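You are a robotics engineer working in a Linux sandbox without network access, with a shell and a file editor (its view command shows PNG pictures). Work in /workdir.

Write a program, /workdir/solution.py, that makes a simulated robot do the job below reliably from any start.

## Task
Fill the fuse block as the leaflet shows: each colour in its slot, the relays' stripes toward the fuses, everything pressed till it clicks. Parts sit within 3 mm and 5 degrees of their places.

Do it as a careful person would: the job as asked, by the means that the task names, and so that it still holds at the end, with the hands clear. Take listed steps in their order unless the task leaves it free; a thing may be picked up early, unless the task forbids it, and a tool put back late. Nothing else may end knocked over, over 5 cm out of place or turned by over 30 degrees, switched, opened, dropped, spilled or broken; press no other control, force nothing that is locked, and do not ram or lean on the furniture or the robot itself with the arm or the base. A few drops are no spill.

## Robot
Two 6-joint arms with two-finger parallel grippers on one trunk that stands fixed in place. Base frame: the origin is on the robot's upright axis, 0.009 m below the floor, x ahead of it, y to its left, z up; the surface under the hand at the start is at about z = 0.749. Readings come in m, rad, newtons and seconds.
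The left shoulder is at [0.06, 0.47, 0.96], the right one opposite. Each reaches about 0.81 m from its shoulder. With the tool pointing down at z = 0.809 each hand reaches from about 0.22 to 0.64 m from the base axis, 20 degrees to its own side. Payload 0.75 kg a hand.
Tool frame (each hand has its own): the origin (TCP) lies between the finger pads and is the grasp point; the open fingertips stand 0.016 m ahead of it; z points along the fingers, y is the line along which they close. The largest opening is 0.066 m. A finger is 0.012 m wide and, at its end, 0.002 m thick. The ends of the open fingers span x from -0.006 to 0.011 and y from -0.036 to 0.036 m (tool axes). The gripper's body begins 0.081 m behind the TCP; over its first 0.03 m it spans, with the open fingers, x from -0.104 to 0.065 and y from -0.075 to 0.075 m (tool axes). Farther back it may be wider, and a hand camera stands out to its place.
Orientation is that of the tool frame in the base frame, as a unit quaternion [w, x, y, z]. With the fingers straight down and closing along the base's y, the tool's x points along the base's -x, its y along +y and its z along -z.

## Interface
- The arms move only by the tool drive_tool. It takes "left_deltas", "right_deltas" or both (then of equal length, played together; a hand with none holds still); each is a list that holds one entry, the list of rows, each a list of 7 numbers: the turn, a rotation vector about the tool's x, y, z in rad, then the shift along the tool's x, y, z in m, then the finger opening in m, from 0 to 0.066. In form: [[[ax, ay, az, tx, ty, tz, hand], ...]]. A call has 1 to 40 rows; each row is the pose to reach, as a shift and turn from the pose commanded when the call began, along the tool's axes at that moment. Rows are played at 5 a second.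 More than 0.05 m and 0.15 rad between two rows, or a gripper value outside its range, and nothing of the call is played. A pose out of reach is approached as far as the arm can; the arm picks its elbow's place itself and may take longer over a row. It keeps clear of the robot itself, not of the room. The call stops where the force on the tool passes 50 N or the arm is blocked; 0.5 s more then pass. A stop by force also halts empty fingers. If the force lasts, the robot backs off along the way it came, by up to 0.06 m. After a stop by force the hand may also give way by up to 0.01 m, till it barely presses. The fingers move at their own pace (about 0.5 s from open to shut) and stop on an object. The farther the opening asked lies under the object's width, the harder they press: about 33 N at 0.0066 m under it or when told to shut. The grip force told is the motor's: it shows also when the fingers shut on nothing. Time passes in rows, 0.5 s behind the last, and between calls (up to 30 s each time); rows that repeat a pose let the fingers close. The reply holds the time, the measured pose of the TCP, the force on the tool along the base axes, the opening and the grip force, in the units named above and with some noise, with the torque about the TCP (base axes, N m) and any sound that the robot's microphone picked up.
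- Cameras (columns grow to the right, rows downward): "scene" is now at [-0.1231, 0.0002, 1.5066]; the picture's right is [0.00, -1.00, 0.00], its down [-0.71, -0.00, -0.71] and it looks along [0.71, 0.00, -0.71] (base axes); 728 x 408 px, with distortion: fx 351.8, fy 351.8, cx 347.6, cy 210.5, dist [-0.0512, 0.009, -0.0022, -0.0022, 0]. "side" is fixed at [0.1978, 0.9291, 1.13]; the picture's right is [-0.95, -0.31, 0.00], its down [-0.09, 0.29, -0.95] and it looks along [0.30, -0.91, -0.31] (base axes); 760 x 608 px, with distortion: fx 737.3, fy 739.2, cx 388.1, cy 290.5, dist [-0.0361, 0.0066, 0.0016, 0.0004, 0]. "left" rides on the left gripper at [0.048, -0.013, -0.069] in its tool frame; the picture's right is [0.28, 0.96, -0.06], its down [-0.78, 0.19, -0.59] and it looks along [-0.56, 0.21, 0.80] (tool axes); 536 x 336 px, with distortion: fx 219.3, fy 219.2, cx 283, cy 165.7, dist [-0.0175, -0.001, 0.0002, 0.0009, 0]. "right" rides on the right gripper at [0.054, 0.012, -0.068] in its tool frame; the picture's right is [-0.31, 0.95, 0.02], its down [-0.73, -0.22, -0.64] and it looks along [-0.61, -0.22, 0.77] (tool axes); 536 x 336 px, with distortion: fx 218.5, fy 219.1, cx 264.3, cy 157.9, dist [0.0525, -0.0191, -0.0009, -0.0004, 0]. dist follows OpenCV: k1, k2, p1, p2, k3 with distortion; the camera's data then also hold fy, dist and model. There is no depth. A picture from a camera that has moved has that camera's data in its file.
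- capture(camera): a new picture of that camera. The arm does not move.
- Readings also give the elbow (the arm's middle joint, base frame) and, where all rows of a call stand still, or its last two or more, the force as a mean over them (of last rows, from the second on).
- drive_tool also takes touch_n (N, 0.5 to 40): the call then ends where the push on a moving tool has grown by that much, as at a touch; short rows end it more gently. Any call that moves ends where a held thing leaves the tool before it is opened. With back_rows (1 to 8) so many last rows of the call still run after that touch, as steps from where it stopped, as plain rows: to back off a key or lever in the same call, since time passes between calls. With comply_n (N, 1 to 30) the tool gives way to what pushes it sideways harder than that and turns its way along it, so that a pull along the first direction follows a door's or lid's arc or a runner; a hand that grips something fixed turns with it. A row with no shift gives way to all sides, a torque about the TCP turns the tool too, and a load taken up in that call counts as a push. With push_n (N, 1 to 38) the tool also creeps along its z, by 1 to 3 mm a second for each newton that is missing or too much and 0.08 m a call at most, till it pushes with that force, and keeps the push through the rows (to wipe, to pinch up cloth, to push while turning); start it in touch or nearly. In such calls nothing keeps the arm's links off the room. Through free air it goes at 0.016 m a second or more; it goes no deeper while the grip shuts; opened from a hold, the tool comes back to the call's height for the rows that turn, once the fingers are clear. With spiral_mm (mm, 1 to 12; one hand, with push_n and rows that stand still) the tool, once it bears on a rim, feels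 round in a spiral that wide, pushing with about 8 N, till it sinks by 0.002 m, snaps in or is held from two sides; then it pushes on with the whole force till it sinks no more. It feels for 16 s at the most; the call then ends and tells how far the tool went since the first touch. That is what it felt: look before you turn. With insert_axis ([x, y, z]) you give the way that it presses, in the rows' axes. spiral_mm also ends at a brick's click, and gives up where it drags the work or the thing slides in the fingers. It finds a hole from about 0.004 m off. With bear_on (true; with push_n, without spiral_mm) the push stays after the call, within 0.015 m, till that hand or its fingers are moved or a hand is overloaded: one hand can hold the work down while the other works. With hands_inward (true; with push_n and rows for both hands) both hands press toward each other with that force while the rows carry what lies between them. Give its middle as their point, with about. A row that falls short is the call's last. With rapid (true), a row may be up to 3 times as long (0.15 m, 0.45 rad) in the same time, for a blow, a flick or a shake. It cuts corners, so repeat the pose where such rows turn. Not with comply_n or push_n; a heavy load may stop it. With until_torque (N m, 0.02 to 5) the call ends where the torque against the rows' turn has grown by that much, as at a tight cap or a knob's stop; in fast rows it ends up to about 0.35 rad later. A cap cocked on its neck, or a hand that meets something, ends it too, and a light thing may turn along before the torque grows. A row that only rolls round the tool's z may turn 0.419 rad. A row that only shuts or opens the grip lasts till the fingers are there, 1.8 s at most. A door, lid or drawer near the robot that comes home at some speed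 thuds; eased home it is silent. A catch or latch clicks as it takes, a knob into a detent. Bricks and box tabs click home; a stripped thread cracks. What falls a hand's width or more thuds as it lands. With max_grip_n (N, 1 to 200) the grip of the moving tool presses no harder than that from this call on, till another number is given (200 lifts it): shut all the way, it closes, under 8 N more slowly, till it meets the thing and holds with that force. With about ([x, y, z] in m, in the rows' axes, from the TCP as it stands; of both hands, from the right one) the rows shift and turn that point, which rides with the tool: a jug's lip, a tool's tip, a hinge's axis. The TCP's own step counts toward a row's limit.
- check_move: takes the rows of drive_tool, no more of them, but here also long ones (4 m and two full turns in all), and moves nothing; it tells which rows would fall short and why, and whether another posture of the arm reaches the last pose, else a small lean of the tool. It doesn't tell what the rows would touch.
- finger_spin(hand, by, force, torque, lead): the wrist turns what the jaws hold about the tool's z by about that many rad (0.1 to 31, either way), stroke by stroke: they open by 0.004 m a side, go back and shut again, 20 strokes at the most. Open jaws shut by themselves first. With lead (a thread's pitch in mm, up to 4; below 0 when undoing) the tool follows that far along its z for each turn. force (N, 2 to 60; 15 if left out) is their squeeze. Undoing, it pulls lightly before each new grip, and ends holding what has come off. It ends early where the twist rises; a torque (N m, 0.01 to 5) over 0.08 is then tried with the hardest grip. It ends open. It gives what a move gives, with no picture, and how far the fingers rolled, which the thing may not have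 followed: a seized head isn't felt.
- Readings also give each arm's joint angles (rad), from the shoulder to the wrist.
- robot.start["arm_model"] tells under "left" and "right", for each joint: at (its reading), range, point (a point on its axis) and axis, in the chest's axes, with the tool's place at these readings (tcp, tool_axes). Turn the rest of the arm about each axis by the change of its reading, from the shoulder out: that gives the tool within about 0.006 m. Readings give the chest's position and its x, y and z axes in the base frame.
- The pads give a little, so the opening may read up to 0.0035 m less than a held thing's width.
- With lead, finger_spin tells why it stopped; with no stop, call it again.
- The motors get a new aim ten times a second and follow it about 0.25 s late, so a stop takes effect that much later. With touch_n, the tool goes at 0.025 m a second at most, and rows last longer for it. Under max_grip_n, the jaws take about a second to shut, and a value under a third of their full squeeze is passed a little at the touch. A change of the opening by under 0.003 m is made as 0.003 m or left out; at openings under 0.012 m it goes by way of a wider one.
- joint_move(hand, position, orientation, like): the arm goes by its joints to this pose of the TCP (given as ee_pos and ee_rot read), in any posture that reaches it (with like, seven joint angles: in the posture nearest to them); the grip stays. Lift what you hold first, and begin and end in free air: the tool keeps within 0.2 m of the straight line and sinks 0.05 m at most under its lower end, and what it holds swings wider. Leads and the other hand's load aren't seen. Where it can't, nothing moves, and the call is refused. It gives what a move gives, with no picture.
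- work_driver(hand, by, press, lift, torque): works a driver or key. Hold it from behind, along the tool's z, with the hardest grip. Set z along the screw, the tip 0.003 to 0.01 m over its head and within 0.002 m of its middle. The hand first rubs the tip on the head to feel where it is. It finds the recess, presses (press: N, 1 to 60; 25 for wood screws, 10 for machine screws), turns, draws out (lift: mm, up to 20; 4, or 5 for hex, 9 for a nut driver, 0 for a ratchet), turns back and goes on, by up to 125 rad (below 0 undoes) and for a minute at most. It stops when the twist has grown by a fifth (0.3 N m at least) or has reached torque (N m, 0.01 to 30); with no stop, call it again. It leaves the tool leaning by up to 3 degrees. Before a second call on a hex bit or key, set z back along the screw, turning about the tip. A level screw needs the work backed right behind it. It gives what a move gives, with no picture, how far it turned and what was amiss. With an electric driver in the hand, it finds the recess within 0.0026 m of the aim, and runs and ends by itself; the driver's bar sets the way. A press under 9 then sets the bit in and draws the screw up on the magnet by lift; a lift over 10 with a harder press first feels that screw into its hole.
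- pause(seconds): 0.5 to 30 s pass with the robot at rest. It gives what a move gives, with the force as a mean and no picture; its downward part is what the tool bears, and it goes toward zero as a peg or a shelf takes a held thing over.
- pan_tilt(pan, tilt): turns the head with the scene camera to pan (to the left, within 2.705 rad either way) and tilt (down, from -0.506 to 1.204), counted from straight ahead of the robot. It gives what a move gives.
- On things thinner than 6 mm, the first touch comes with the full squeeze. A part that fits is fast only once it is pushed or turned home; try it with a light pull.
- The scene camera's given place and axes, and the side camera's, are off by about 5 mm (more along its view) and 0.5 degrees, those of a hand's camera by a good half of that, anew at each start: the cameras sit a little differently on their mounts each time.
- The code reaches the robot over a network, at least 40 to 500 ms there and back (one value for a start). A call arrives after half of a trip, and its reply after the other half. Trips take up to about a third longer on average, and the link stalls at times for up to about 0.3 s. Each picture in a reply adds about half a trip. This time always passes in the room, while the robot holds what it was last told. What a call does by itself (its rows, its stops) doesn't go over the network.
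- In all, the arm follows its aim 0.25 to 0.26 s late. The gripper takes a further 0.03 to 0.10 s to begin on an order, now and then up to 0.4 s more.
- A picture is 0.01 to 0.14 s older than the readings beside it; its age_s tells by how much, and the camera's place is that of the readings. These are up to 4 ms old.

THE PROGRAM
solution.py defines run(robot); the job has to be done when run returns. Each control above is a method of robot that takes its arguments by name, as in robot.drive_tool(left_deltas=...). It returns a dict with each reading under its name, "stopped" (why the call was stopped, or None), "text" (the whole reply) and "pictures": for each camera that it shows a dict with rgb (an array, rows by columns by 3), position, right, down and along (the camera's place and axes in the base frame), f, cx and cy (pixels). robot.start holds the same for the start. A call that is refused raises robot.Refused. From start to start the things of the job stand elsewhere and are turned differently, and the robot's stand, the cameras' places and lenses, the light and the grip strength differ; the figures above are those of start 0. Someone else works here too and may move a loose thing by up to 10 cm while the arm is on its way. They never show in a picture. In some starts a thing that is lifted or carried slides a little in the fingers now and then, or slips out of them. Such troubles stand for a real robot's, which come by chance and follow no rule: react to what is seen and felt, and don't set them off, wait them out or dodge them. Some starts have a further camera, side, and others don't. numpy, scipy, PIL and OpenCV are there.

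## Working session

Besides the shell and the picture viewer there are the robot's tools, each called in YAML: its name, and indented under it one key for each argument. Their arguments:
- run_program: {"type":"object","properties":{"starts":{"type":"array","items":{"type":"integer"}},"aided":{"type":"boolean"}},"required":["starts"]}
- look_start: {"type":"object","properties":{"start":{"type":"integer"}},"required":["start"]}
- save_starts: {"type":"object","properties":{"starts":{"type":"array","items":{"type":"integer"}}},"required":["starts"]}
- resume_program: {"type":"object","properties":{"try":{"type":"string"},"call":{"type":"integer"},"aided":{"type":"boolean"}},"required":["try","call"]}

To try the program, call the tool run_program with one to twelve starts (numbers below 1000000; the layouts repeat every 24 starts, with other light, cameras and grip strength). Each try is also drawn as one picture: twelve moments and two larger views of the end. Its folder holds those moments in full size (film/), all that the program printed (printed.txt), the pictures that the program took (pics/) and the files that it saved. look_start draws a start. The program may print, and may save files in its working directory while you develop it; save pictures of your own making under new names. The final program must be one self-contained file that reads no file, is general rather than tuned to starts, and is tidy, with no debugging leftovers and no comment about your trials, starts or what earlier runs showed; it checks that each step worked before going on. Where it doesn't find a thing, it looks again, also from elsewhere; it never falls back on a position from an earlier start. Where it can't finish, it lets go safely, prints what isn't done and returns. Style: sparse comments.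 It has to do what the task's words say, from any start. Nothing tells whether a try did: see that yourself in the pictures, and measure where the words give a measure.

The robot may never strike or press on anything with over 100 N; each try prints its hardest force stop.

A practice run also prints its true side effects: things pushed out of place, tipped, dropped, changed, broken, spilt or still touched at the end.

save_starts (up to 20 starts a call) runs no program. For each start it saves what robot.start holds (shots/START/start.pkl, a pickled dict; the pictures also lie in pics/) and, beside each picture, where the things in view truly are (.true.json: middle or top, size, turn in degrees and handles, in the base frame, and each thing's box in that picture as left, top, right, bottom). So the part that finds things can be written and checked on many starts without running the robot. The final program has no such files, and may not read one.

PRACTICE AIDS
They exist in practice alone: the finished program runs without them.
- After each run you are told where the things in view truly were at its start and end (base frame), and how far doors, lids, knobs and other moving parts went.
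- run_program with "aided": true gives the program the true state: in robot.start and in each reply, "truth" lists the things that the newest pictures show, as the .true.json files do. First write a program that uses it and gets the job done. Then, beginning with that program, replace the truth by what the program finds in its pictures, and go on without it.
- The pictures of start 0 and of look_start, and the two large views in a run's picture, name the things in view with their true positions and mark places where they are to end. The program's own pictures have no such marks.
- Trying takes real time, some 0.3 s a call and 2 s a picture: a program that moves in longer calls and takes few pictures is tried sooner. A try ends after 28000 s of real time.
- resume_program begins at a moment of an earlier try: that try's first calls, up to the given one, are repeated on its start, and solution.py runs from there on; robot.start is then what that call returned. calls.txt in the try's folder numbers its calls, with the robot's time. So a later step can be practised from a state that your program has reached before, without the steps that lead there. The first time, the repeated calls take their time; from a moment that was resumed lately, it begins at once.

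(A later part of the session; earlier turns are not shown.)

View /workdir/v/a.png

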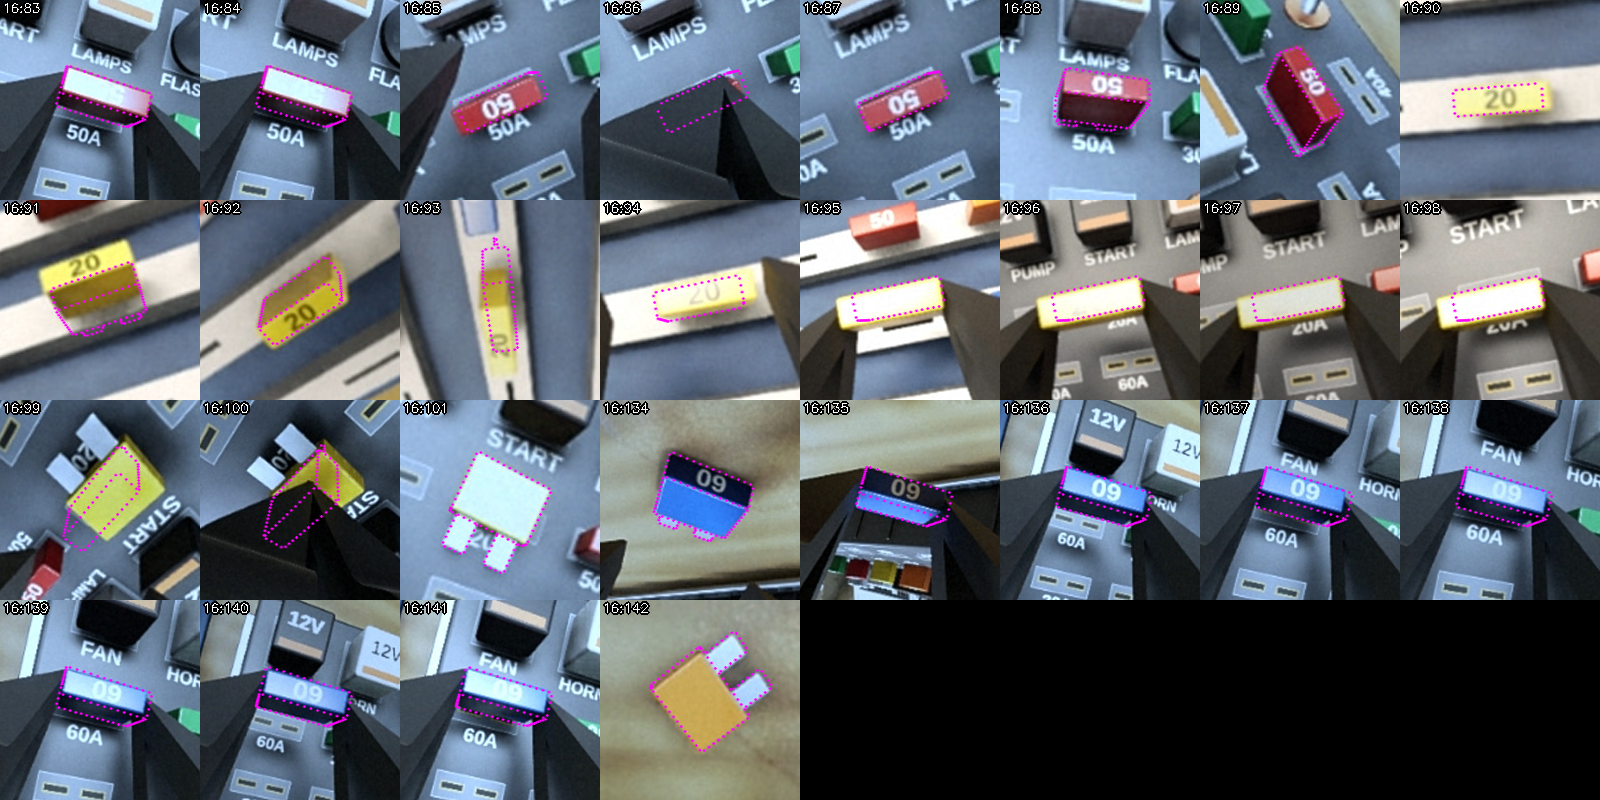

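```bash
cd /workdir && wc -l src/* && cat mk.sh && cat ed.py && cat src/80_job.py
```

```text
   213 src/10_geometry.py
   156 src/15_shapes.py
   268 src/20_arm.py
   124 src/30_block.py
   303 src/40_rig.py
    28 src/50_trays.py
   270 src/55_parts.py
    49 src/58_leaflet.py
   196 src/60_plan.py
   232 src/70_hold.py
   315 src/80_job.py
    76 src/dbg.py
  2230 total
#!/bin/bash
# usage: mk.sh LIMIT [run call]
cd /workdir; cat src/[1-9]*.py src/dbg.py > solution.py
echo "LIMIT=${1:-999}; RESUME=$([ -n "$2" ] && echo "('$2',$3)" || echo None)" >> solution.py; python3 -m py_compile solution.py
def sub(f,a,b,n=1):
    import glob
    f=glob.glob(f'/workdir/src/{f}_*.py')[0] if isinstance(f,int) else f
    s=open(f).read(); assert a in s,(f,a); open(f,'w').write(s.replace(a,b,n))
def cut(f,a,b,new):
    import glob
    f=glob.glob(f'/workdir/src/{f}_*.py')[0] if isinstance(f,int) else f
    s=open(f).read(); i=s.index(a); j=s.index(b,i+1) if b else len(s); open(f,'w').write(s[:i]+new+s[j:])


# ---------------------------------------------------------------- the job

STEPS, SEARCHES, PATIENCE = 10, 2, 5 * 3600
SWEEP = np.array([(0.58, 0.17), (0.44, 0.17), (0.32, 0.08), (0.3, 0.28), (0.32, 0.46), (0.45, 0.33), (0.48, 0.47),
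                  (0.57, 0.33), (0.66, 0.46), (0.69, 0.3), (0.64, 0.06)])


class Job:
    def __init__(self, robot):
        self.rig, self.deadline = Rig(robot), time.time() + PATIENCE
        self.order, self.colours = list(range(len(SEATS))), None
        self.searches, self.moves = collections.Counter(), collections.Counter()

    def set_up(self):
        rig, views = self.rig, []
        rig.forget()
        rig.locate_block()
        for arm in rig.arms:
            rig.calibrate(arm)
            views += self.sweep(arm, SWEEP * [1, -arm.side])
        overview = rig.overview()
        rig.see_block(overview)
        for view in views:
            view.T = rig.camera(view)
        rig.fit_leaflet(views + [overview])
        rig.trays = find_trays(rig, overview, views)
        self.colours = read_leaflet(rig)
        note("colours", self.colours)
        self.add_parts(views + [overview], collections.Counter(SOCKETS))
        far = [norm(place - rig.nearest_arm(place).shoulder) for place in apply(rig.block(), SEATS)]
        # The leaflet's steps go row by row; within a row, the awkward seats come first.
        self.order.sort(key=lambda seat: (-SEATS[seat, 1], SOCKETS[seat] is not CAN, SOCKETS[seat] is CAP, -far[seat]))

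    def open_seats(self):
        return [seat for seat in self.order if seat not in self.rig.seated]

    def suits(self, part, seat):
        return part.kind is SOCKETS[seat] and part.colour == self.colours[seat]

    def sweep(self, arm, spots, slant=0.0):
        rig, views = self.rig, []
        for spot in spots:
            side = UP + slant * rot_z(np.random.uniform(0, 2 * np.pi))[0]
            view = rig.look_at(arm, np.r_[spot, rig.table + 0.055], 0.2 - 0.05 * slant, side)
            if view:
                rig.see_block(view)
                views.append(view)
        return views

    def add_parts(self, views, wanted, colours=range(EDGY + 1), centre=0, radius=np.inf):
        """Looks in these views for so many more parts of each kind."""
        rig = self.rig
        for view in views:
            if view.paints is None:
                find_paints(rig, view)
        spots = [(0, WHITE, point) for shape, T in rig.trays if shape is TRAYS[1] for point in apply(T, POCKETS)]
        spots += spot_paints(rig, views)
        if len(wanted) == 1:
            spots += [(0, WHITE, point) for point in pale_places(rig)]
        spots = [(strength, colour, point) for strength, colour, point in spots if colour in colours
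                 and norm((point - centre)[:2]) < radius and norm(point - rig.nearest_arm(point).shoulder) < REACH]
        rig.parts = find_parts(rig, views, spots, wanted + collections.Counter(part.kind for part in rig.parts if part.worth > SURE))
        note("stock", *(describe(part) for part in rig.parts if norm((part.T[:3, 3] - centre)[:2]) < radius))

    def look_for(self, kind, colour, views, **where):
        """Checks the big things in an overview, then looks for one part in it and in these views."""
        rig = self.rig
        overview = rig.overview()
        if rig.see_block(overview) < 7:
            rig.search_block(overview, rig.state[:2], 0.12, rig.state[3] + np.arange(-36, 37, 3) * DEG)
        rig.trays = [next((old for old in rig.trays if unmoved(old[1], T)), (shape, T)) for shape, T in find_trays(rig, overview, views)]
        colours = (BLACK, WHITE) if colour >= BLACK else (RED, ORANGE, YELLOW) if colour <= YELLOW else (colour,)
        self.add_parts(views + [overview], collections.Counter({kind: 1 if where else 2}), (*colours, EDGY), **where)

    def inspect(self, arm, part):
        """Measures a part from close by and returns it anew; if it is gone, looks around for it."""
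        rig, point = self.rig, part.T[:3, 3]
        q, sight = rig.viewpoints(arm, point + UP * 0.004, 0.15)
        if len(q) < 20:
            q, sight = map(np.concatenate, zip((q, sight), rig.viewpoints(arm, point + UP * 0.004, 0.22, 0.4)))
        axis = unit(part.T[:3, 2 if abs(part.T[2, 2]) < 0.7 else 1] * [1, 1, 0]) * 0.8
        views, stale, found = [], 0.3 * np.random.rand(len(q)) * bool(part.failed), None
        for wish in (0, -axis, axis, np.cross(axis, UP), np.cross(UP, axis))[:len(q)]:
            i = np.argmin(norm(sight - unit(UP + wish)) + 0.12 * abs(q - arm.q).max(1) + stale)
            stale += 2 * ramp(norm(sight - sight[i]), 0.5, 0)
            views.append(rig.look(arm, q[i]))
            find_paints(rig, views[-1])
            if len(views) >= min(3, len(q)):
                shown = [view.around(point) for view in views]
                kinds = [kind for kind in KINDS if kind is part.kind or part.worth < 0.85 and part.colour in kind.colours]
                fits = [fit_part(rig, kind, shown, point, known=part.T) for kind in kinds]
                found = max(filter(None, fits), key=lambda fit: fit.worth, default=None)
                if not found or found.worth > 0.65 and found.margin > 0.025 and found.plain:
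                    break
        note(" inspect", arm.name, len(views), describe(part), "->", found and describe(found), found and mm(found.T[:3, 3] - point),
             found and round(found.margin, 2), found and round(getattr(found, "hue", 0)), *[film(view, (found or part).kind, (found or part).T) for view in views])
        rig.parts.remove(part)
        if found and max(found.worth, found.share - 0.2) > 0.55:
            found.checked, found.failed = True, part.failed
            rig.parts = [other for other in rig.parts if not found.overlaps(other)] + [found]
            if found.worth > 0.65:
                return found
        if views:
            before = list(rig.parts)
            self.add_parts(views, collections.Counter({part.kind: 1}), centre=point, radius=0.06)
            if rig.parts == sorted(before, key=lambda part: -part.worth) and found in rig.parts:
                return found
            if part.worth > 0.7 and all(other in before or other.worth < SURE for other in rig.parts):
                ring = point[:2] + 0.07 * rot_z(np.arange(5) * 0.4 * np.pi)[:, :2, 0]
                self.look_for(part.kind, part.colour, views + self.sweep(arm, ring), centre=point, radius=0.16)
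        return None

    def search(self, seat):
        """Looks again for a part that is missing: first at finds that are too many, then everywhere."""
        rig, kind = self.rig, SOCKETS[seat]
        spare = [part for part in rig.parts if not part.checked and set(part.kind.colours) & set(kind.colours)
                 and sum(self.suits(part, other) for other in self.open_seats())
                 < sum((other.kind, other.colour) == (part.kind, part.colour) for other in rig.parts)]
        for part in sorted(spare, key=lambda part: part.worth):
            if part in rig.parts:
                found = self.inspect(rig.nearest_arm(part.T[:3, 3]), part)
                if found and self.suits(found, seat):
                    return
        self.searches[seat] += 1
        views = [view for arm in rig.arms for view in
                 self.sweep(arm, SWEEP * [1, -arm.side] + np.random.uniform(-0.05, 0.05, SWEEP.shape), 0.6 * (self.searches[seat] % 2))]
        self.look_for(kind, self.colours[seat], views)

    def sort_fuses(self):
        """Settles doubtful colours by how many of each are still wanted."""
        fuses = [part for part in self.rig.parts if part.kind is FUSE and part.worth > 0.6]
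        colours = [self.colours[seat] for seat in self.open_seats() if SOCKETS[seat] is FUSE]
        misses = abs(np.subtract.outer([fuse.hue for fuse in fuses], PART_HUES[colours]))
        for i, j in zip(*linear_sum_assignment(np.minimum(misses, 30) ** 2)):
            if misses[i, j] < 17:
                fuses[i].colour = colours[j]

    def choose(self, seat):
        """The part for a seat, or None; the seats that take the same sort get their share."""
        self.sort_fuses()
        seats = self.open_seats()
        parts = [part for part in self.rig.parts if self.suits(part, seat)]
        if not parts:
            return None, None
        rivals = [other for other in seats[seats.index(seat):] if self.suits(parts[0], other)]
        parts = sorted(parts, key=lambda part: -part.worth)
        sure = sum(part.worth > 0.7 for part in parts)
        routes = [Route(self.rig, other, seats[seats.index(seat):seats.index(other)], self.moves[other])
                  for other in rivals[:max(1, sure)]]
        costs = np.array([[route.start(part).cost for part in parts] for route in routes])
        fair = np.minimum(costs, 2 * HOPELESS) + [HOPELESS * ramp(part.worth, 0.7, 0.5) for part in parts]
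        fair[0] *= 1.1
        best = linear_sum_assignment(fair)[1][0]
        best = best if np.isfinite(costs[0, best]) else fair[0].argmin()
        note(" plan", *costs[0].round(1), best, describe(parts[best]))
        return parts[best], routes[0]

    def offset(self, part, seat):
        """Where a part is against its place in a seat, if it stands in that the right way round; else None."""
        home = self.rig.block() @ homes_of(seat)[0]
        miss = part.T[:3, 3] - home[:3, 3]
        stands = self.suits(part, seat) and part.kind.agree(part.T, home) and norm(miss[:2]) < 0.005
        return miss if stands and miss[2] < ENGAGED else None

    def finish_seat(self, part, seat, clicked):
        """Makes sure that a part which stands in its seat is home."""
        rig, home = self.rig, homes_of(seat)[0]
        try:
            clicked = clicked or tamp(rig, seat)
        finally:
            if not clicked:
                part.T = shifted(rig.block() @ home, UP * 0.003)
                rig.parts.append(part)
        if not clicked:
            part = self.inspect(rig.nearest_arm(part.T[:3, 3]), part)
            miss = part and self.offset(part, seat)
            note("  SILENT", miss)
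            if miss is None or miss[2] > 0.002:
                return
            rig.parts.remove(part)
        rig.seated[seat] = part.kind, home
        note("SEATED", seat)

    def move(self, route, part, seat_allowed):
        """Takes a part to the route's seat or to a better place on the table."""
        take = route.start(part)
        if np.isinf(take.cost):
            raise Trouble("there is no way to grip the part")
        hold = Hold(self.rig, part, take)
        part.failed.append(take.grip)
        note(" take", round(take.cost, 1), "tilt", round(np.arccos(-(part.T @ take.approach)[2, 2]) / DEG), round(np.arccos(-take.grip[2, 2]) / DEG),
             "lean", round(norm(gap(take.grip, take.approach)[3:]) / DEG), "askew" * take.askew, mm(apply(take.grip, PAD_MIDDLE)), mm(take.width), mm(take.opening))
        try:
            hold.pick()
            home, place = route.destination(hold, seat_allowed)
            if home is not None:
                return self.finish_seat(part, route.seat, hold.insert(home))
        except Trouble as trouble:
            if not take.arm.hold:
                raise
            note("TROUBLE", trouble)
            place = route.destination(hold, False)[1]
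        hold.set_down(part.T if place is None else place)

    def clear_away(self, part):
        seat = min(self.order, key=lambda seat: (SOCKETS[seat] is not part.kind, not self.suits(part, seat), seat in self.rig.seated))
        note("CLEAR", describe(part))
        part = self.inspect(self.rig.nearest_arm(part.T[:3, 3]), part)
        if part and part.kind is SOCKETS[seat]:
            self.move(Route(self.rig, seat), part, False)

    def advance(self, seat):
        """Brings a part into a seat, or one step nearer to it."""
        rig = self.rig
        for part in rig.parts:
            x, y, z = apply(inv(rig.block()), part.T[:3, 3]) - SEATS[seat]
            if z > 0 and np.hypot(x, y) < 0.045:
                if not self.suits(part, seat):
                    return self.clear_away(part)
                route = Route(rig, seat)
                break
        else:
            part, route = self.choose(seat)
        if not part or part.checked and np.isinf(route.start(part).cost) and not route.hindrance(part):
            return self.search(seat)
        take = route.start(part)
        part = self.inspect(take.arm if np.isfinite(take.cost) else rig.nearest_arm(part.T[:3, 3]), part)
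        self.sort_fuses()
        if not part or not self.suits(part, seat):
            return
        if self.offset(part, seat) is not None and not part.failed:
            rig.parts.remove(part)
            part.failed.append(np.eye(4))
            return self.finish_seat(part, seat, False)
        hindrance = route.start(part).cost > AWKWARD and route.hindrance(part)
        if hindrance and len(hindrance.failed) < 2:
            return self.clear_away(hindrance)
        self.moves[seat] += 1
        self.move(route, part, True)

    def let_go(self):
        """Puts back whatever is still in a hand."""
        for arm in self.rig.arms:
            for _ in range(2):
                with contextlib.suppress(Trouble, self.rig.robot.Refused):
                    if arm.hold:
                        arm.hold.set_down(arm.hold.part.T)
            if arm.hold:
                arm.hold.leave(arm.hold.part.T)
                arm.jaws(OPEN)

    def attempt(self, step, *arguments):
        """Runs a step; if it fails, frees the hands and returns False."""
        try:
            step(*arguments)
            return True
        except Exception as trouble:
            note("TROUBLE", trouble, "" if isinstance(trouble, Trouble) else traceback.format_exc().replace("\n", " | "))
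            print(f"A step failed: {trouble}")
            self.let_go()
            return False

    def fill(self, seats):
        self.searches.clear()
        for seat in seats:
            for _ in range(STEPS):
                if seat in self.rig.seated or self.searches[seat] > SEARCHES or time.time() > self.deadline:
                    break
                checkpoint(self, seat)
                self.attempt(self.advance, seat)

    def check(self):
        """Looks over the filled seats, and reopens those whose part stands proud or is gone."""
        rig, views = self.rig, []
        for x, side in itertools.product((-0.09, 0, 0.09), (0.2, 0.9)):
            point = apply(rig.block(), [x, 0, 0.02])
            view = rig.look_at(rig.nearest_arm(point), point, 0.15, UP - side * rig.block()[:3, 1])
            if view and rig.see_block(view):
                views.append(view)
        note("final", *[film(view, FUSE, rig.block() @ homes_of(8)[0]) for view in views])
        for seat in list(rig.seated):
            kind, home = rig.seated.pop(seat)
            place, boxes = rig.block() @ home, rig.fixtures()
            shown = [view for view in views if view.shows(view.project(apply(place, kind.core))).mean() > 0.6]
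            (_, flush), *raised = (refine(kind.body, shown, shifted(place, UP * height), [0.001, 0.001, 0.003] + [0.004] * 3,
                                          boxes, (3, 2, 2), 0.0003) for height in (0, 0.004, 0.008))
            T, share = max(raised, key=lambda fit: fit[1])
            note("  check", seat, len(shown), round(flush, 2), round(share, 2), mm(T[2, 3] - place[2, 3]))
            if len(shown) > 1 and share > max(0.55, flush + 0.1) and T[2, 3] - place[2, 3] > 0.003:
                rig.parts.append(Part(kind, T, share, shown, boxes))
                rig.parts[-1].colour = self.colours[seat]
            elif len(shown) < 2 or flush > 0.43:
                rig.seated[seat] = kind, home

    def work(self):
        for row in (0, 0, 1, 1, 2, 2):
            self.fill(self.order[6 * row:6 * row + 6])
        for _ in range(2):
            checkpoint(self, 0)
            self.attempt(self.check)
            if not self.open_seats():
                break
            self.fill(self.order)


def run(robot):
    job = Job(robot)
    if any(job.attempt(job.set_up) for _ in range(3)):
        job.work()
    job.attempt(job.rig.use, None)
    for seat in job.open_seats():
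        print(f"Not done: the {SOCKETS[seat].name} in row {seat // 6 + 1}, place {seat % 6 + 1}.")
    print(f"{len(job.rig.seated)} of {len(SEATS)} parts are seated.")
```

```bash
cd /workdir && cat src/40_rig.py && cat src/dbg.py
```

```text
# ---------------------------------------------------------------- the robot in its room

LEAFLET = Shape([slab(210, 148.5, (-2, 0)), slab((73, 196), (-115, -57), (0.4, 0.5))], 0.012)
LEAFLET_PANEL = LEAFLET.solids[1].mean(0)
LEAFLET_SLOPE, LEAFLET_HEIGHT = 60 * DEG, 0.136
EASEL = Shape([slab(212, 152, (-12, 2)), slab(150, 150, (-120, 0))], 0.1)
PANELS = {(-135, 36): 1, (0, 36): 0.5, (135, 36): 0.5, (-135, -92): 0.5, (0, -84): 1, (135, -86): 1}
SUPPORT_GIVE, STANDING = 0.0025, [0.01, 0.01, 0.001, 1e-4, 1e-4, 0.1]
TOOL_TURNS = np.concatenate([tool_turn(*(grid(np.arange(0, 360, 15), np.arange(0, 81, 10)) * DEG).T, on_top)
                             for on_top in (True, False)])


def unmoved(A, B):
    return norm(A[:2, 3] - B[:2, 3]) < 0.012 and abs(A[:3, 0] @ B[:3, 0]) > np.cos(4 * DEG)


class Rig:
    """The arms, the cameras and what stands around them, with one filter over all their errors."""

    def __init__(self, robot):
        self.robot = robot
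        self.arms = [Arm(robot, "left"), Arm(robot, "right")]
        self.arms[1].partner, self.arms[0].partner = self.arms
        n = len(ARM_SPREAD)
        # The block's place and turn, then the errors of the scene camera and of each arm.
        self.state = np.zeros(10 + 2 * n)
        self.share = {arm: slice(10 + i * n, 10 + (i + 1) * n) for i, arm in enumerate(self.arms)}
        for arm in self.arms:
            arm.error = self.state[self.share[arm]]
        self.forget()

    def forget(self):
        self.state[:], self.state[2] = 0, 0.74 + BLOCK_HEIGHT
        self.doubt = np.diag(np.r_[0, 0, 0.015, 0, [0.005, 0.005, 0.01] + [0.01] * 3, ARM_SPREAD, ARM_SPREAD] ** 2)
        self.leaflet, self.trays, self.parts, self.seated = None, [], [], {}
        self.greys = collections.defaultdict(list)

    @property
    def table(self):
        return self.state[2] - BLOCK_HEIGHT

    def block(self, state=None):
        state = self.state if state is None else state
        return pose(rot_z(state[3]), state[:3])

    def camera(self, view, state=None):
        state = self.state if state is None else state
        if view.arm is None:
            return view.given @ nudge(state[4:10])
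        error = state[self.share[view.arm]]
        return view.arm.tool(view.q, error) @ view.arm.eye(error)

    def snap(self, arm=None):
        name = arm.name if arm else "scene"
        view = View(self.robot.capture(camera=name)["pictures"][name])
        if arm:
            arm.q = arm.joints(view.given @ inv(arm.mount))
        view.arm, view.q = arm, arm and arm.q
        view.T, view.grey = self.camera(view), np.median(self.greys[arm] or [view.grey], 0)
        if arm:
            for side, i in itertools.product((1, -1), range(len(FINGER) - 1)):
                view.cover(view.hidden, (finger_points(FINGER[i:i + 2, 0]) + [0, arm.width / 2, 0]) * [1, side, 1], arm.eye())
            view.hidden = cv2.dilate(view.hidden, np.ones((5, 5), np.uint8))
        return view

    def learn(self, misses, noise, gate=np.inf):
        """A Kalman step on misses(state), which should be zero; False if they are too unlikely."""
        state = self.state.copy()
        for _ in range(2):
            r, H = jacobian(lambda x: misses(state + x), len(state))
            r = r + H @ (self.state - state)
            spread = H @ self.doubt @ H.T + noise
            gain = np.linalg.solve(spread, H @ self.doubt).T
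            state = self.state - gain @ r
        self.surprise = r @ np.linalg.solve(spread, r)
        if self.surprise > gate:
            return False
        self.state[:] = state
        self.doubt -= gain @ H @ self.doubt
        self.doubt = (self.doubt + self.doubt.T) / 2
        return True

    def unsettle_block(self, by):
        self.doubt[[0, 1, 3], [0, 1, 3]] += np.array([by, by, 6 * by]) ** 2

    def see_block(self, view, held=(), guesses=()):
        """Measures the block's print in a view, where it is thought to be or at the guesses; returns the patches found."""
        seated = [apply(T, kind.shape.solids[0]) for kind, T in self.seated.values()]
        blocks, reaches = [self.block()] * 2 + list(guesses), [(5, 3)] + [(20, 5, 3) if view.arm else (4, 3)] * (1 + len(guesses))
        bodies = [seated + [apply(inv(block), body) for body in held] for block in blocks]
        tracks = [track_block(view, inv(block) @ view.T, *rest) for block, *rest in zip(blocks, bodies, reaches)]
        (T, noise, count), block = max(zip(tracks, blocks), key=lambda track: track[0][2])
        self.unsettle_block(0.0002)
        if count:
            count *= self.learn_block(view, T, noise, block if count >= 7 and (len(guesses) or held) else None)
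        elif not len(guesses):
            points, pixels, _ = match_print(view, inv(block) @ view.T, bodies[0], 5)
            if len(points) > 1:
                count = len(points) * self.learn(
                    lambda state: (view.project(apply(self.block(state), points), self.camera(view, state)) - pixels).ravel(),
                    0.4 * np.eye(pixels.size), 3 * pixels.size)
        view.T = self.camera(view)
        if count > (12 if view.arm else 6) and not self.seated and not held:
            pixels = view.project(apply(self.block(), BARE_TOP))
            self.greys[view.arm].append(np.median(sample(view.rgb, pixels)[view.shows(pixels)], 0))
        return count

    def learn_block(self, view, T, noise, elsewhere):
        """Takes in a camera's pose in the block's frame; the block may have moved only if a new place is given."""
        def misses(state):
            return gap(self.block(state) @ T, self.camera(view, state))

        noise = noise + np.diag([0.0003] * 3 + [0.0015] * 3) ** 2
        if self.learn(misses, noise, 35):
            return True
        if elsewhere is None:
            return False
        before = self.state.copy(), self.doubt.copy()
        self.state[[0, 1, 3]] = *elsewhere[:2, 3], heading(elsewhere[:3, 0])
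        self.unsettle_block(0.03)
        if self.learn(misses, noise, 60):
            return True
        self.state[:], self.doubt = before
        return False

    def scan_block(self, view):
        """Like see_block, for a block that may be some centimetres off, or the other way round while it is empty."""
        around = pose(HALF_TURNS[:1 if self.trays else 2, None], grid((-0.03, 0, 0.03), (-0.03, 0, 0.03), [0]))
        return self.see_block(view, guesses=self.block() @ around.reshape(-1, 4, 4))

    def search_block(self, view, centre, reach, turns):
        """Finds the block in an overview by its outline and its dull top."""
        tiles = grid(*[np.arange(-reach, reach + MM, 0.06)] * 2, turns)
        poses = pose(rot_z(tiles[:, 2]), np.insert(tiles[:, :2] + centre, 2, self.state[2], 1))
        shifts = grid(np.arange(-30, 30, 5), np.arange(-30, 30, 5), [0]) * MM
        scores = np.concatenate([rate(BLOCK, [view], chunk, shifts) for chunk in np.array_split(poses, len(poses) // 50)])
        fits = []
        for T in shifted(poses, shifts[scores.argmax(1)])[np.argsort(-scores.max(1))[:30]]:
            T, share = refine(BLOCK, [view], T, STANDING)
            _, a, b = sample(view.lab, view.project(apply(T, grid(range(-135, 136, 10), range(-60, 61, 10), [0]) * MM))).T
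            free = in_sight(apply(T, SEATS) * 2 - view.T[:3, 3], view.T[:3, 3], LEAFLET.boxes(self.leaflet)).mean()
            fits.append((share * free * ramp(np.mean(np.hypot(a, b) < 12), -0.5, 1) + 0.06 * unmoved(T, self.block()), T))
        share, T = max(fits, key=lambda fit: fit[0])
        note("outline", round(share, 2), mm(gap(self.block(), T)))
        if share > 0.3 and not unmoved(T, self.block()):
            self.state[[0, 1, 3]] = *T[:2, 3], heading(T[:3, 0])
            self.unsettle_block(0.02)
        return share > 0.3

    def search_leaflet(self, view):
        """Finds the leaflet by its six panels, then by its outline."""
        points = grid(np.arange(-204, 205, 12), np.arange(-140, 141, 14), [0]) * MM
        pattern = -sum(shade * (abs(points[:, :2] / MM - centre) < [57, 29]).all(1) for centre, shade in PANELS.items())
        pattern = unit(pattern - pattern.mean())
        light = cv2.GaussianBlur(view.lab[..., 0], (0, 0), 2)
        tries = grid(np.arange(0.55, 0.95, 0.025), np.arange(-0.45, 0.46, 0.025), np.arange(-140, -39, 10) * DEG)
        for size in (1, 0.4, 0):
            poses = pose(rot_z(tries[:, 2]) @ rot_x(LEAFLET_SLOPE), np.insert(tries[:, :2], 2, self.table + LEAFLET_HEIGHT, 1))
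            seen = sample(light, view.project(apply(poses, points)))
            score = unit(seen - seen.mean(1, keepdims=True)) @ pattern
            tries = tries[score.argmax()] + grid(*[range(-3, 4)] * 3) * [0.008, 0.008, 0.05] * size
        note("leaflet", score.max())
        if score.max() > 0.55:
            self.leaflet = refine(LEAFLET, [view], poses[score.argmax()], [0.02, 0.02, 0.004, 0.01, 0.02, 0.1])[0]
        return self.leaflet is not None

    def fit_standing(self, shape, T, views, turns):
        """Fits a big thing that stands on the table near T to the views that show most of it."""
        points = apply(T, shape.points)
        views = sorted(views, key=lambda view: -np.mean(view.shows(view.project(points)) & (view.depth(points) > 0.03)))[:4]
        poses = pose(rot_z(turns * DEG) @ T[:3, :3], T[:3, 3])
        shifts = grid(np.arange(-30, 31, 3), np.arange(-30, 31, 3), [0]) * MM
        i, j = divmod(np.concatenate([rate(shape, views, U[None], shifts) for U in poses]).argmax(), len(shifts))
        return refine(shape, views, shifted(poses[i], shifts[j]), STANDING, boxes=BLOCK.boxes(self.block()))

    def fit_leaflet(self, views):
        T = pose(rot_z(heading(self.leaflet[:3, 0])) @ rot_x(LEAFLET_SLOPE), [*self.leaflet[:2, 3], self.table + LEAFLET_HEIGHT])
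        self.leaflet, share = self.fit_standing(LEAFLET, T, views, np.arange(-8, 9))
        note("leaflet", round(share, 2), mm(gap(T, self.leaflet)))

    def fixtures(self, give=0.0):
        """Boxes round everything but the loose parts."""
        boxes = [(pose(p=[0, 0, 0.78]), np.array([0.2, 0.62, 0.06])), (pose(p=[1.04, 0, 0.9]), np.array([0.2, 1, 0.15]))]
        boxes += BLOCK.boxes(self.block())
        for shape, T in self.trays:
            boxes += shape.boxes(shifted(T, -UP * give))[:1] + shape.boxes(T)[1:]
        for kind, T in self.seated.values():
            boxes += kind.shape.boxes(self.block() @ T)[:1]
        boxes.append((self.block() @ pose(p=SEATS[-1]), np.array([0.003, 0.003, STUD_HEIGHT])))
        if self.leaflet is not None:
            boxes += EASEL.boxes(self.leaflet)
        return boxes

    def obstacles(self, but=None):
        return self.fixtures(SUPPORT_GIVE) + [b for part in self.parts if part is not but for b in part.kind.shape.boxes(part.T)]

    def clearance(self, balls, boxes, floor=None, enough=0.03):
        """The least distance of each set of balls from the boxes and the table."""
        centres, radii = balls
        shape = centres.shape[:-2]
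        centres = centres.reshape((-1,) + centres.shape[-2:]).astype(np.float32)
        room = np.minimum((centres[..., 2] - radii).min(-1) - (self.table if floor is None else floor), enough)
        low, high = ([centres[..., i] + side * np.float32(radii + enough) for i in range(3)] for side in (-1, 1))
        for T, half in boxes:
            span = abs(T[:3, :3]) @ half
            near = np.ones(centres.shape[:2], bool)
            for i in range(3):
                near &= (low[i] < float(T[i, 3] + span[i])) & (high[i] > float(T[i, 3] - span[i]))
            row, ball = np.nonzero(near)
            out = abs((centres[row, ball] - T[:3, 3]) @ T[:3, :3]) - half
            np.minimum.at(room, row, norm(np.maximum(out, 0)) + np.minimum(out.max(-1), 0) - radii[ball])
        return room.reshape(shape)

    def go(self, arm, q):
        """Swings an arm to a posture, as high over things as it takes."""
        boxes, ways = self.obstacles(), []
        held = apply(arm.hold.T, arm.hold.kind.shape.corners) if arm.hold else ()
        lifts = np.array([(0, 0, 0), (0, -0.12, 0.03), (0, -0.25, 0.1), (0, -0.45, 0.22), (0, -0.75, 0.45), (0, -1.1, 0.7)])
        for a, b in sorted(itertools.product(np.pad(lifts, ((0, 0), (0, 3))), repeat=2), key=lambda ab: -ab[0][1] - ab[1][1]):
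            knots = np.array([arm.q, arm.q + a, q + b, q])
            path = np.concatenate([np.linspace(u, v, n) for u, v, n in zip(knots, knots[1:], (6, 40, 6))])
            balls = arm.body(path, max(arm.width, arm.grip), held)
            room = self.clearance(balls, boxes, self.table + 0.035)
            start, end = (room[i] + 0.15 * norm(balls[0] - balls[0][i]).max(-1) - 0.004 for i in (0, -1))
            ways.append(((room - np.minimum(0.025, np.minimum(start, end))).min(), knots))
            if ways[-1][0] >= 0:
                break
        if max(way[0] for way in ways) < -0.005:
            note("    tight way", mm(max(way[0] for way in ways)))
        arm.swing(max(ways, key=lambda way: way[0])[1][1:], 0.7 if arm.hold else 1)

    def use(self, arm):
        """Parks every arm but this one."""
        for other in self.arms:
            if other is not arm and not other.parked:
                self.go(other, np.array([-0.35, -0.35, 1.85, 0, 1.3, other.q[5]]))
            other.parked = other is not arm

    def viewpoints(self, arm, target, distance, raised=0.15):
        """Postures whose camera sees a point, a little above the picture's middle, and the directions it is seen from."""
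        eye = arm.eye()
        T = pose(TOOL_TURNS, target - TOOL_TURNS @ apply(eye, unit(np.array([0, -raised, 1])) * distance))
        q, places = arm.solve(T), apply(T, eye[:3, 3])
        good = (arm.slack(q) > 0.06) & in_sight(target + UP * 0.004, places, self.fixtures())
        good[good] = self.clearance(arm.body(q[good], OPEN), self.obstacles(), self.table + (0.01 if self.trays else 0.04)) > 0.012
        bent = good & ((q[:, 1] < 1) | (q[:, 2] > 0.7))
        good = bent if bent.sum() >= 20 else good
        return q[good], unit(places[good] - target)

    def look(self, arm, q):
        self.use(arm)
        if not arm.hold:
            arm.grip = OPEN
        self.go(arm, q)
        return self.snap(arm)

    def look_at(self, arm, target, distance, side=UP):
        """A view of a point from about this side, or None."""
        q, sight = self.viewpoints(arm, target, distance, 0.4)
        return self.look(arm, q[np.argmin(norm(sight - unit(side)) + 0.15 * abs(q - arm.q).max(1))]) if len(q) else None

    def nearest_arm(self, point):
        return min(self.arms, key=lambda arm: norm(point - arm.shoulder))

    def overview(self, pan=0.0):
        self.use(None)
        self.robot.pan_tilt(pan=pan, tilt=0.9)
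        self.robot.pause(seconds=0.5)
        return self.snap()

    def locate_block(self):
        for pan in (0, 0.3, -0.3):
            view = self.overview(pan + np.random.uniform(-0.04, 0.04))
            if (self.search_leaflet(view) and self.search_block(view, AREA.mean(0), 0.24, np.arange(0, 180, 3) * DEG)
                    and self.see_block(view, guesses=self.block() @ pose(HALF_TURNS[1:]))):
                return
        raise Trouble("the block or the leaflet was not found")

    def calibrate(self, arm):
        """Learns an arm's errors from the block's print, seen in postures that differ widely."""
        done, good = [], 0
        for distance in (0.2, 0.17, 0.15, 0.17, 0.14, 0.19) * 2:
            q, sight = self.viewpoints(arm, self.state[:3] - [0, 0.04 * arm.side, 0], distance, 0.3)
            if len(q) and good < 6:
                variety = norm((q[:, None] - done)[..., 3:] * [1, 1.5, 0.35]).min(1) if done else sight[:, 2]
                done.append(q[np.argmax(variety - 0.15 * abs(q - arm.q).max(1) - 10 * np.maximum(0, 0.75 - sight[:, 2]))])
                view = self.look(arm, done[-1])
                count = good > 1 and self.see_block(view) or self.scan_block(view)
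                good += count > 5
                note("calibrate", arm.name, count, round(self.surprise, 1))
        if good < 3:
            raise Trouble(f"the {arm.name} hand's camera does not find the block")

    def relocate_block(self, arm):
        """Finds the block again, from above it and if need be from the head."""
        for distance in (0.2, 0.23, 0.18):
            view = self.look_at(arm, self.state[:3], distance)
            if view and self.scan_block(view):
                return
            self.search_block(self.overview(), self.state[:2], 0.12, self.state[3] + np.arange(-36, 37, 3) * DEG)
        raise Trouble("the block was lost from sight")


import pickle, time, traceback
np.set_printoptions(precision=4, suppress=True, linewidth=170)
LOG = []
class Spy:
    def __init__(s, robot):
        s.r = robot; s.start = robot.start; s.Refused = robot.Refused; s.truth = robot.start.get('truth'); s.n = 0; s.last=dict(robot.start); SPY[0] = s
    def __getattr__(s, name):
        def f(**kw):
            r = getattr(s.r, name)(**kw); s.n += 1
            s.truth = r.get('truth', s.truth); s.last.update(r)
            odd = [l for l in r['text'].split('\n') if not l.startswith(('time_s', 'left_', 'right_', 'chest', 'head', 'taken', 'stops so far')) and 'joints allow' not in l]
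            if odd: note('   #', name, odd)
            return r
        return f
def near(robot, p):
    t = min(robot.truth, key=lambda t: norm(np.array(t['centre']) - p) + (t['name']=='fuse block'))
    return t
def mm(v): return (np.asarray(v) * 1e3).round(1)
NOTES = []
SPY = [None]
def note(*a):
    s = SPY[0]
    line = (f"{s.n} {s.last['time_s']} " if s else '') + ' '.join(str(x) for x in a)
    if s: open('notes.txt', 'a').write(line + '\n')
    else: print(line)
import io
class Pk(pickle.Pickler):
    def persistent_id(s, o):
        if isinstance(o, type) and globals().get(o.__name__) is o and o.__module__ == Pk.__module__: return 'g:' + o.__name__
        if type(o).__name__ in ('Spy', 'Fake'): return 'robot'
        if type(o).__name__ == 'Kind': return 'k:' + o.name
    def reducer_override(s, o):
        if isinstance(o, View): return object.__new__, (View,), {k: v for k, v in o.__dict__.items() if k not in ('lab', 'edges', 'tints', 'hsv')}
        return NotImplemented
class Un(pickle.Unpickler):
    def persistent_load(s, p): return SPY[0] if p == 'robot' else globals()[p[2:]] if p[0] == 'g' else globals()[p[2:].upper()]
import gzip
def save(o, path):
    with gzip.open(path, 'wb', 1) as f: Pk(f).dump(o)
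def load(path): return Un(gzip.open(path, 'rb')).load()

FILM = []; T0 = time.time()
def describe(p): return f"{COLOURS[p.colour]}-{p.kind.name}({p.T[0,3]:.2f},{p.T[1,3]:.2f},t{np.arccos(np.clip(p.T[2,2],-1,1))/DEG:.0f},w{p.worth:.2f})"
def draw(a,shape,v,T,f=lambda u:u,col=(255,0,255)):
    u,n,w=outline(shape,v,T)
    for p in f(u[w>.1]): cv2.circle(a,tuple(np.round(np.clip(p,-999,999)*8).astype(int).tolist()),6,col,-1,cv2.LINE_AA,3)
def crop(v,p,fits=(),size=160,half=.032,text=''):
    u=v.project(p); k=size/2/(v.f[0]*half/max(.02,v.depth(p)))
    a=cv2.warpAffine(v.rgb,np.c_[np.eye(2)*k,size/2-u*k],(size,size),flags=cv2.INTER_CUBIC)
    for sh,T in fits: draw(a,sh,v,T,lambda x:(x-u)*k+size/2)
    cv2.putText(a,text,(2,12),0,.42,(0,0,0),3);cv2.putText(a,text,(2,12),0,.42,(255,255,255),1); return a
def film(view, kind, T):
    v = copy.copy(view); v.paints = None; v.arm = v.arm and v.arm.name
    v.rgb = cv2.imencode('.jpg', v.rgb, [cv2.IMWRITE_JPEG_QUALITY, 96, cv2.IMWRITE_JPEG_SAMPLING_FACTOR, cv2.IMWRITE_JPEG_SAMPLING_FACTOR_444])[1]; v.hidden = cv2.imencode('.png', v.hidden)[1]
    FILM.append((v, kind, T)); return f'f{len(FILM)-1}'
CHECK = {}
def checkpoint(job, seat):
    note('==== seat', seat, SOCKETS[seat].name, COLOURS[job.colours[seat]], 'cpu', round(time.process_time()), 'wall', round(time.time() - T0), 'rss', __import__('resource').getrusage(0).ru_maxrss // 1024)
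    f = io.BytesIO(); Pk(f).dump(job); CHECK[SPY[0].n] = f.getvalue()
    if len(CHECK) > LIMIT or SPY[0].last['time_s'] - SPY[0].start['time_s'] > 2300: raise KeyboardInterrupt
real_run = run
def run(robot):
    robot = Spy(robot)
    try:
        if RESUME:
            job = Un(io.BytesIO(load(f'/workdir/runs/{RESUME[0]}/check.pkl')[RESUME[1]])).load(); robot.n = RESUME[1]
            for a in job.rig.arms: a.hold = None
            job.rig.arms[1].partner, job.rig.arms[0].partner = job.rig.arms; job.moves = getattr(job, 'moves', collections.Counter()); job.deadline = time.time() + 1e5
            job.work(); job.rig.use(None)
        else: real_run(robot)
    except KeyboardInterrupt: print('cut short')
    except Exception: print(traceback.format_exc())
    finally: save(FILM, 'film.pkl'); save(CHECK, 'check.pkl')
    print('steps', len(CHECK))
```

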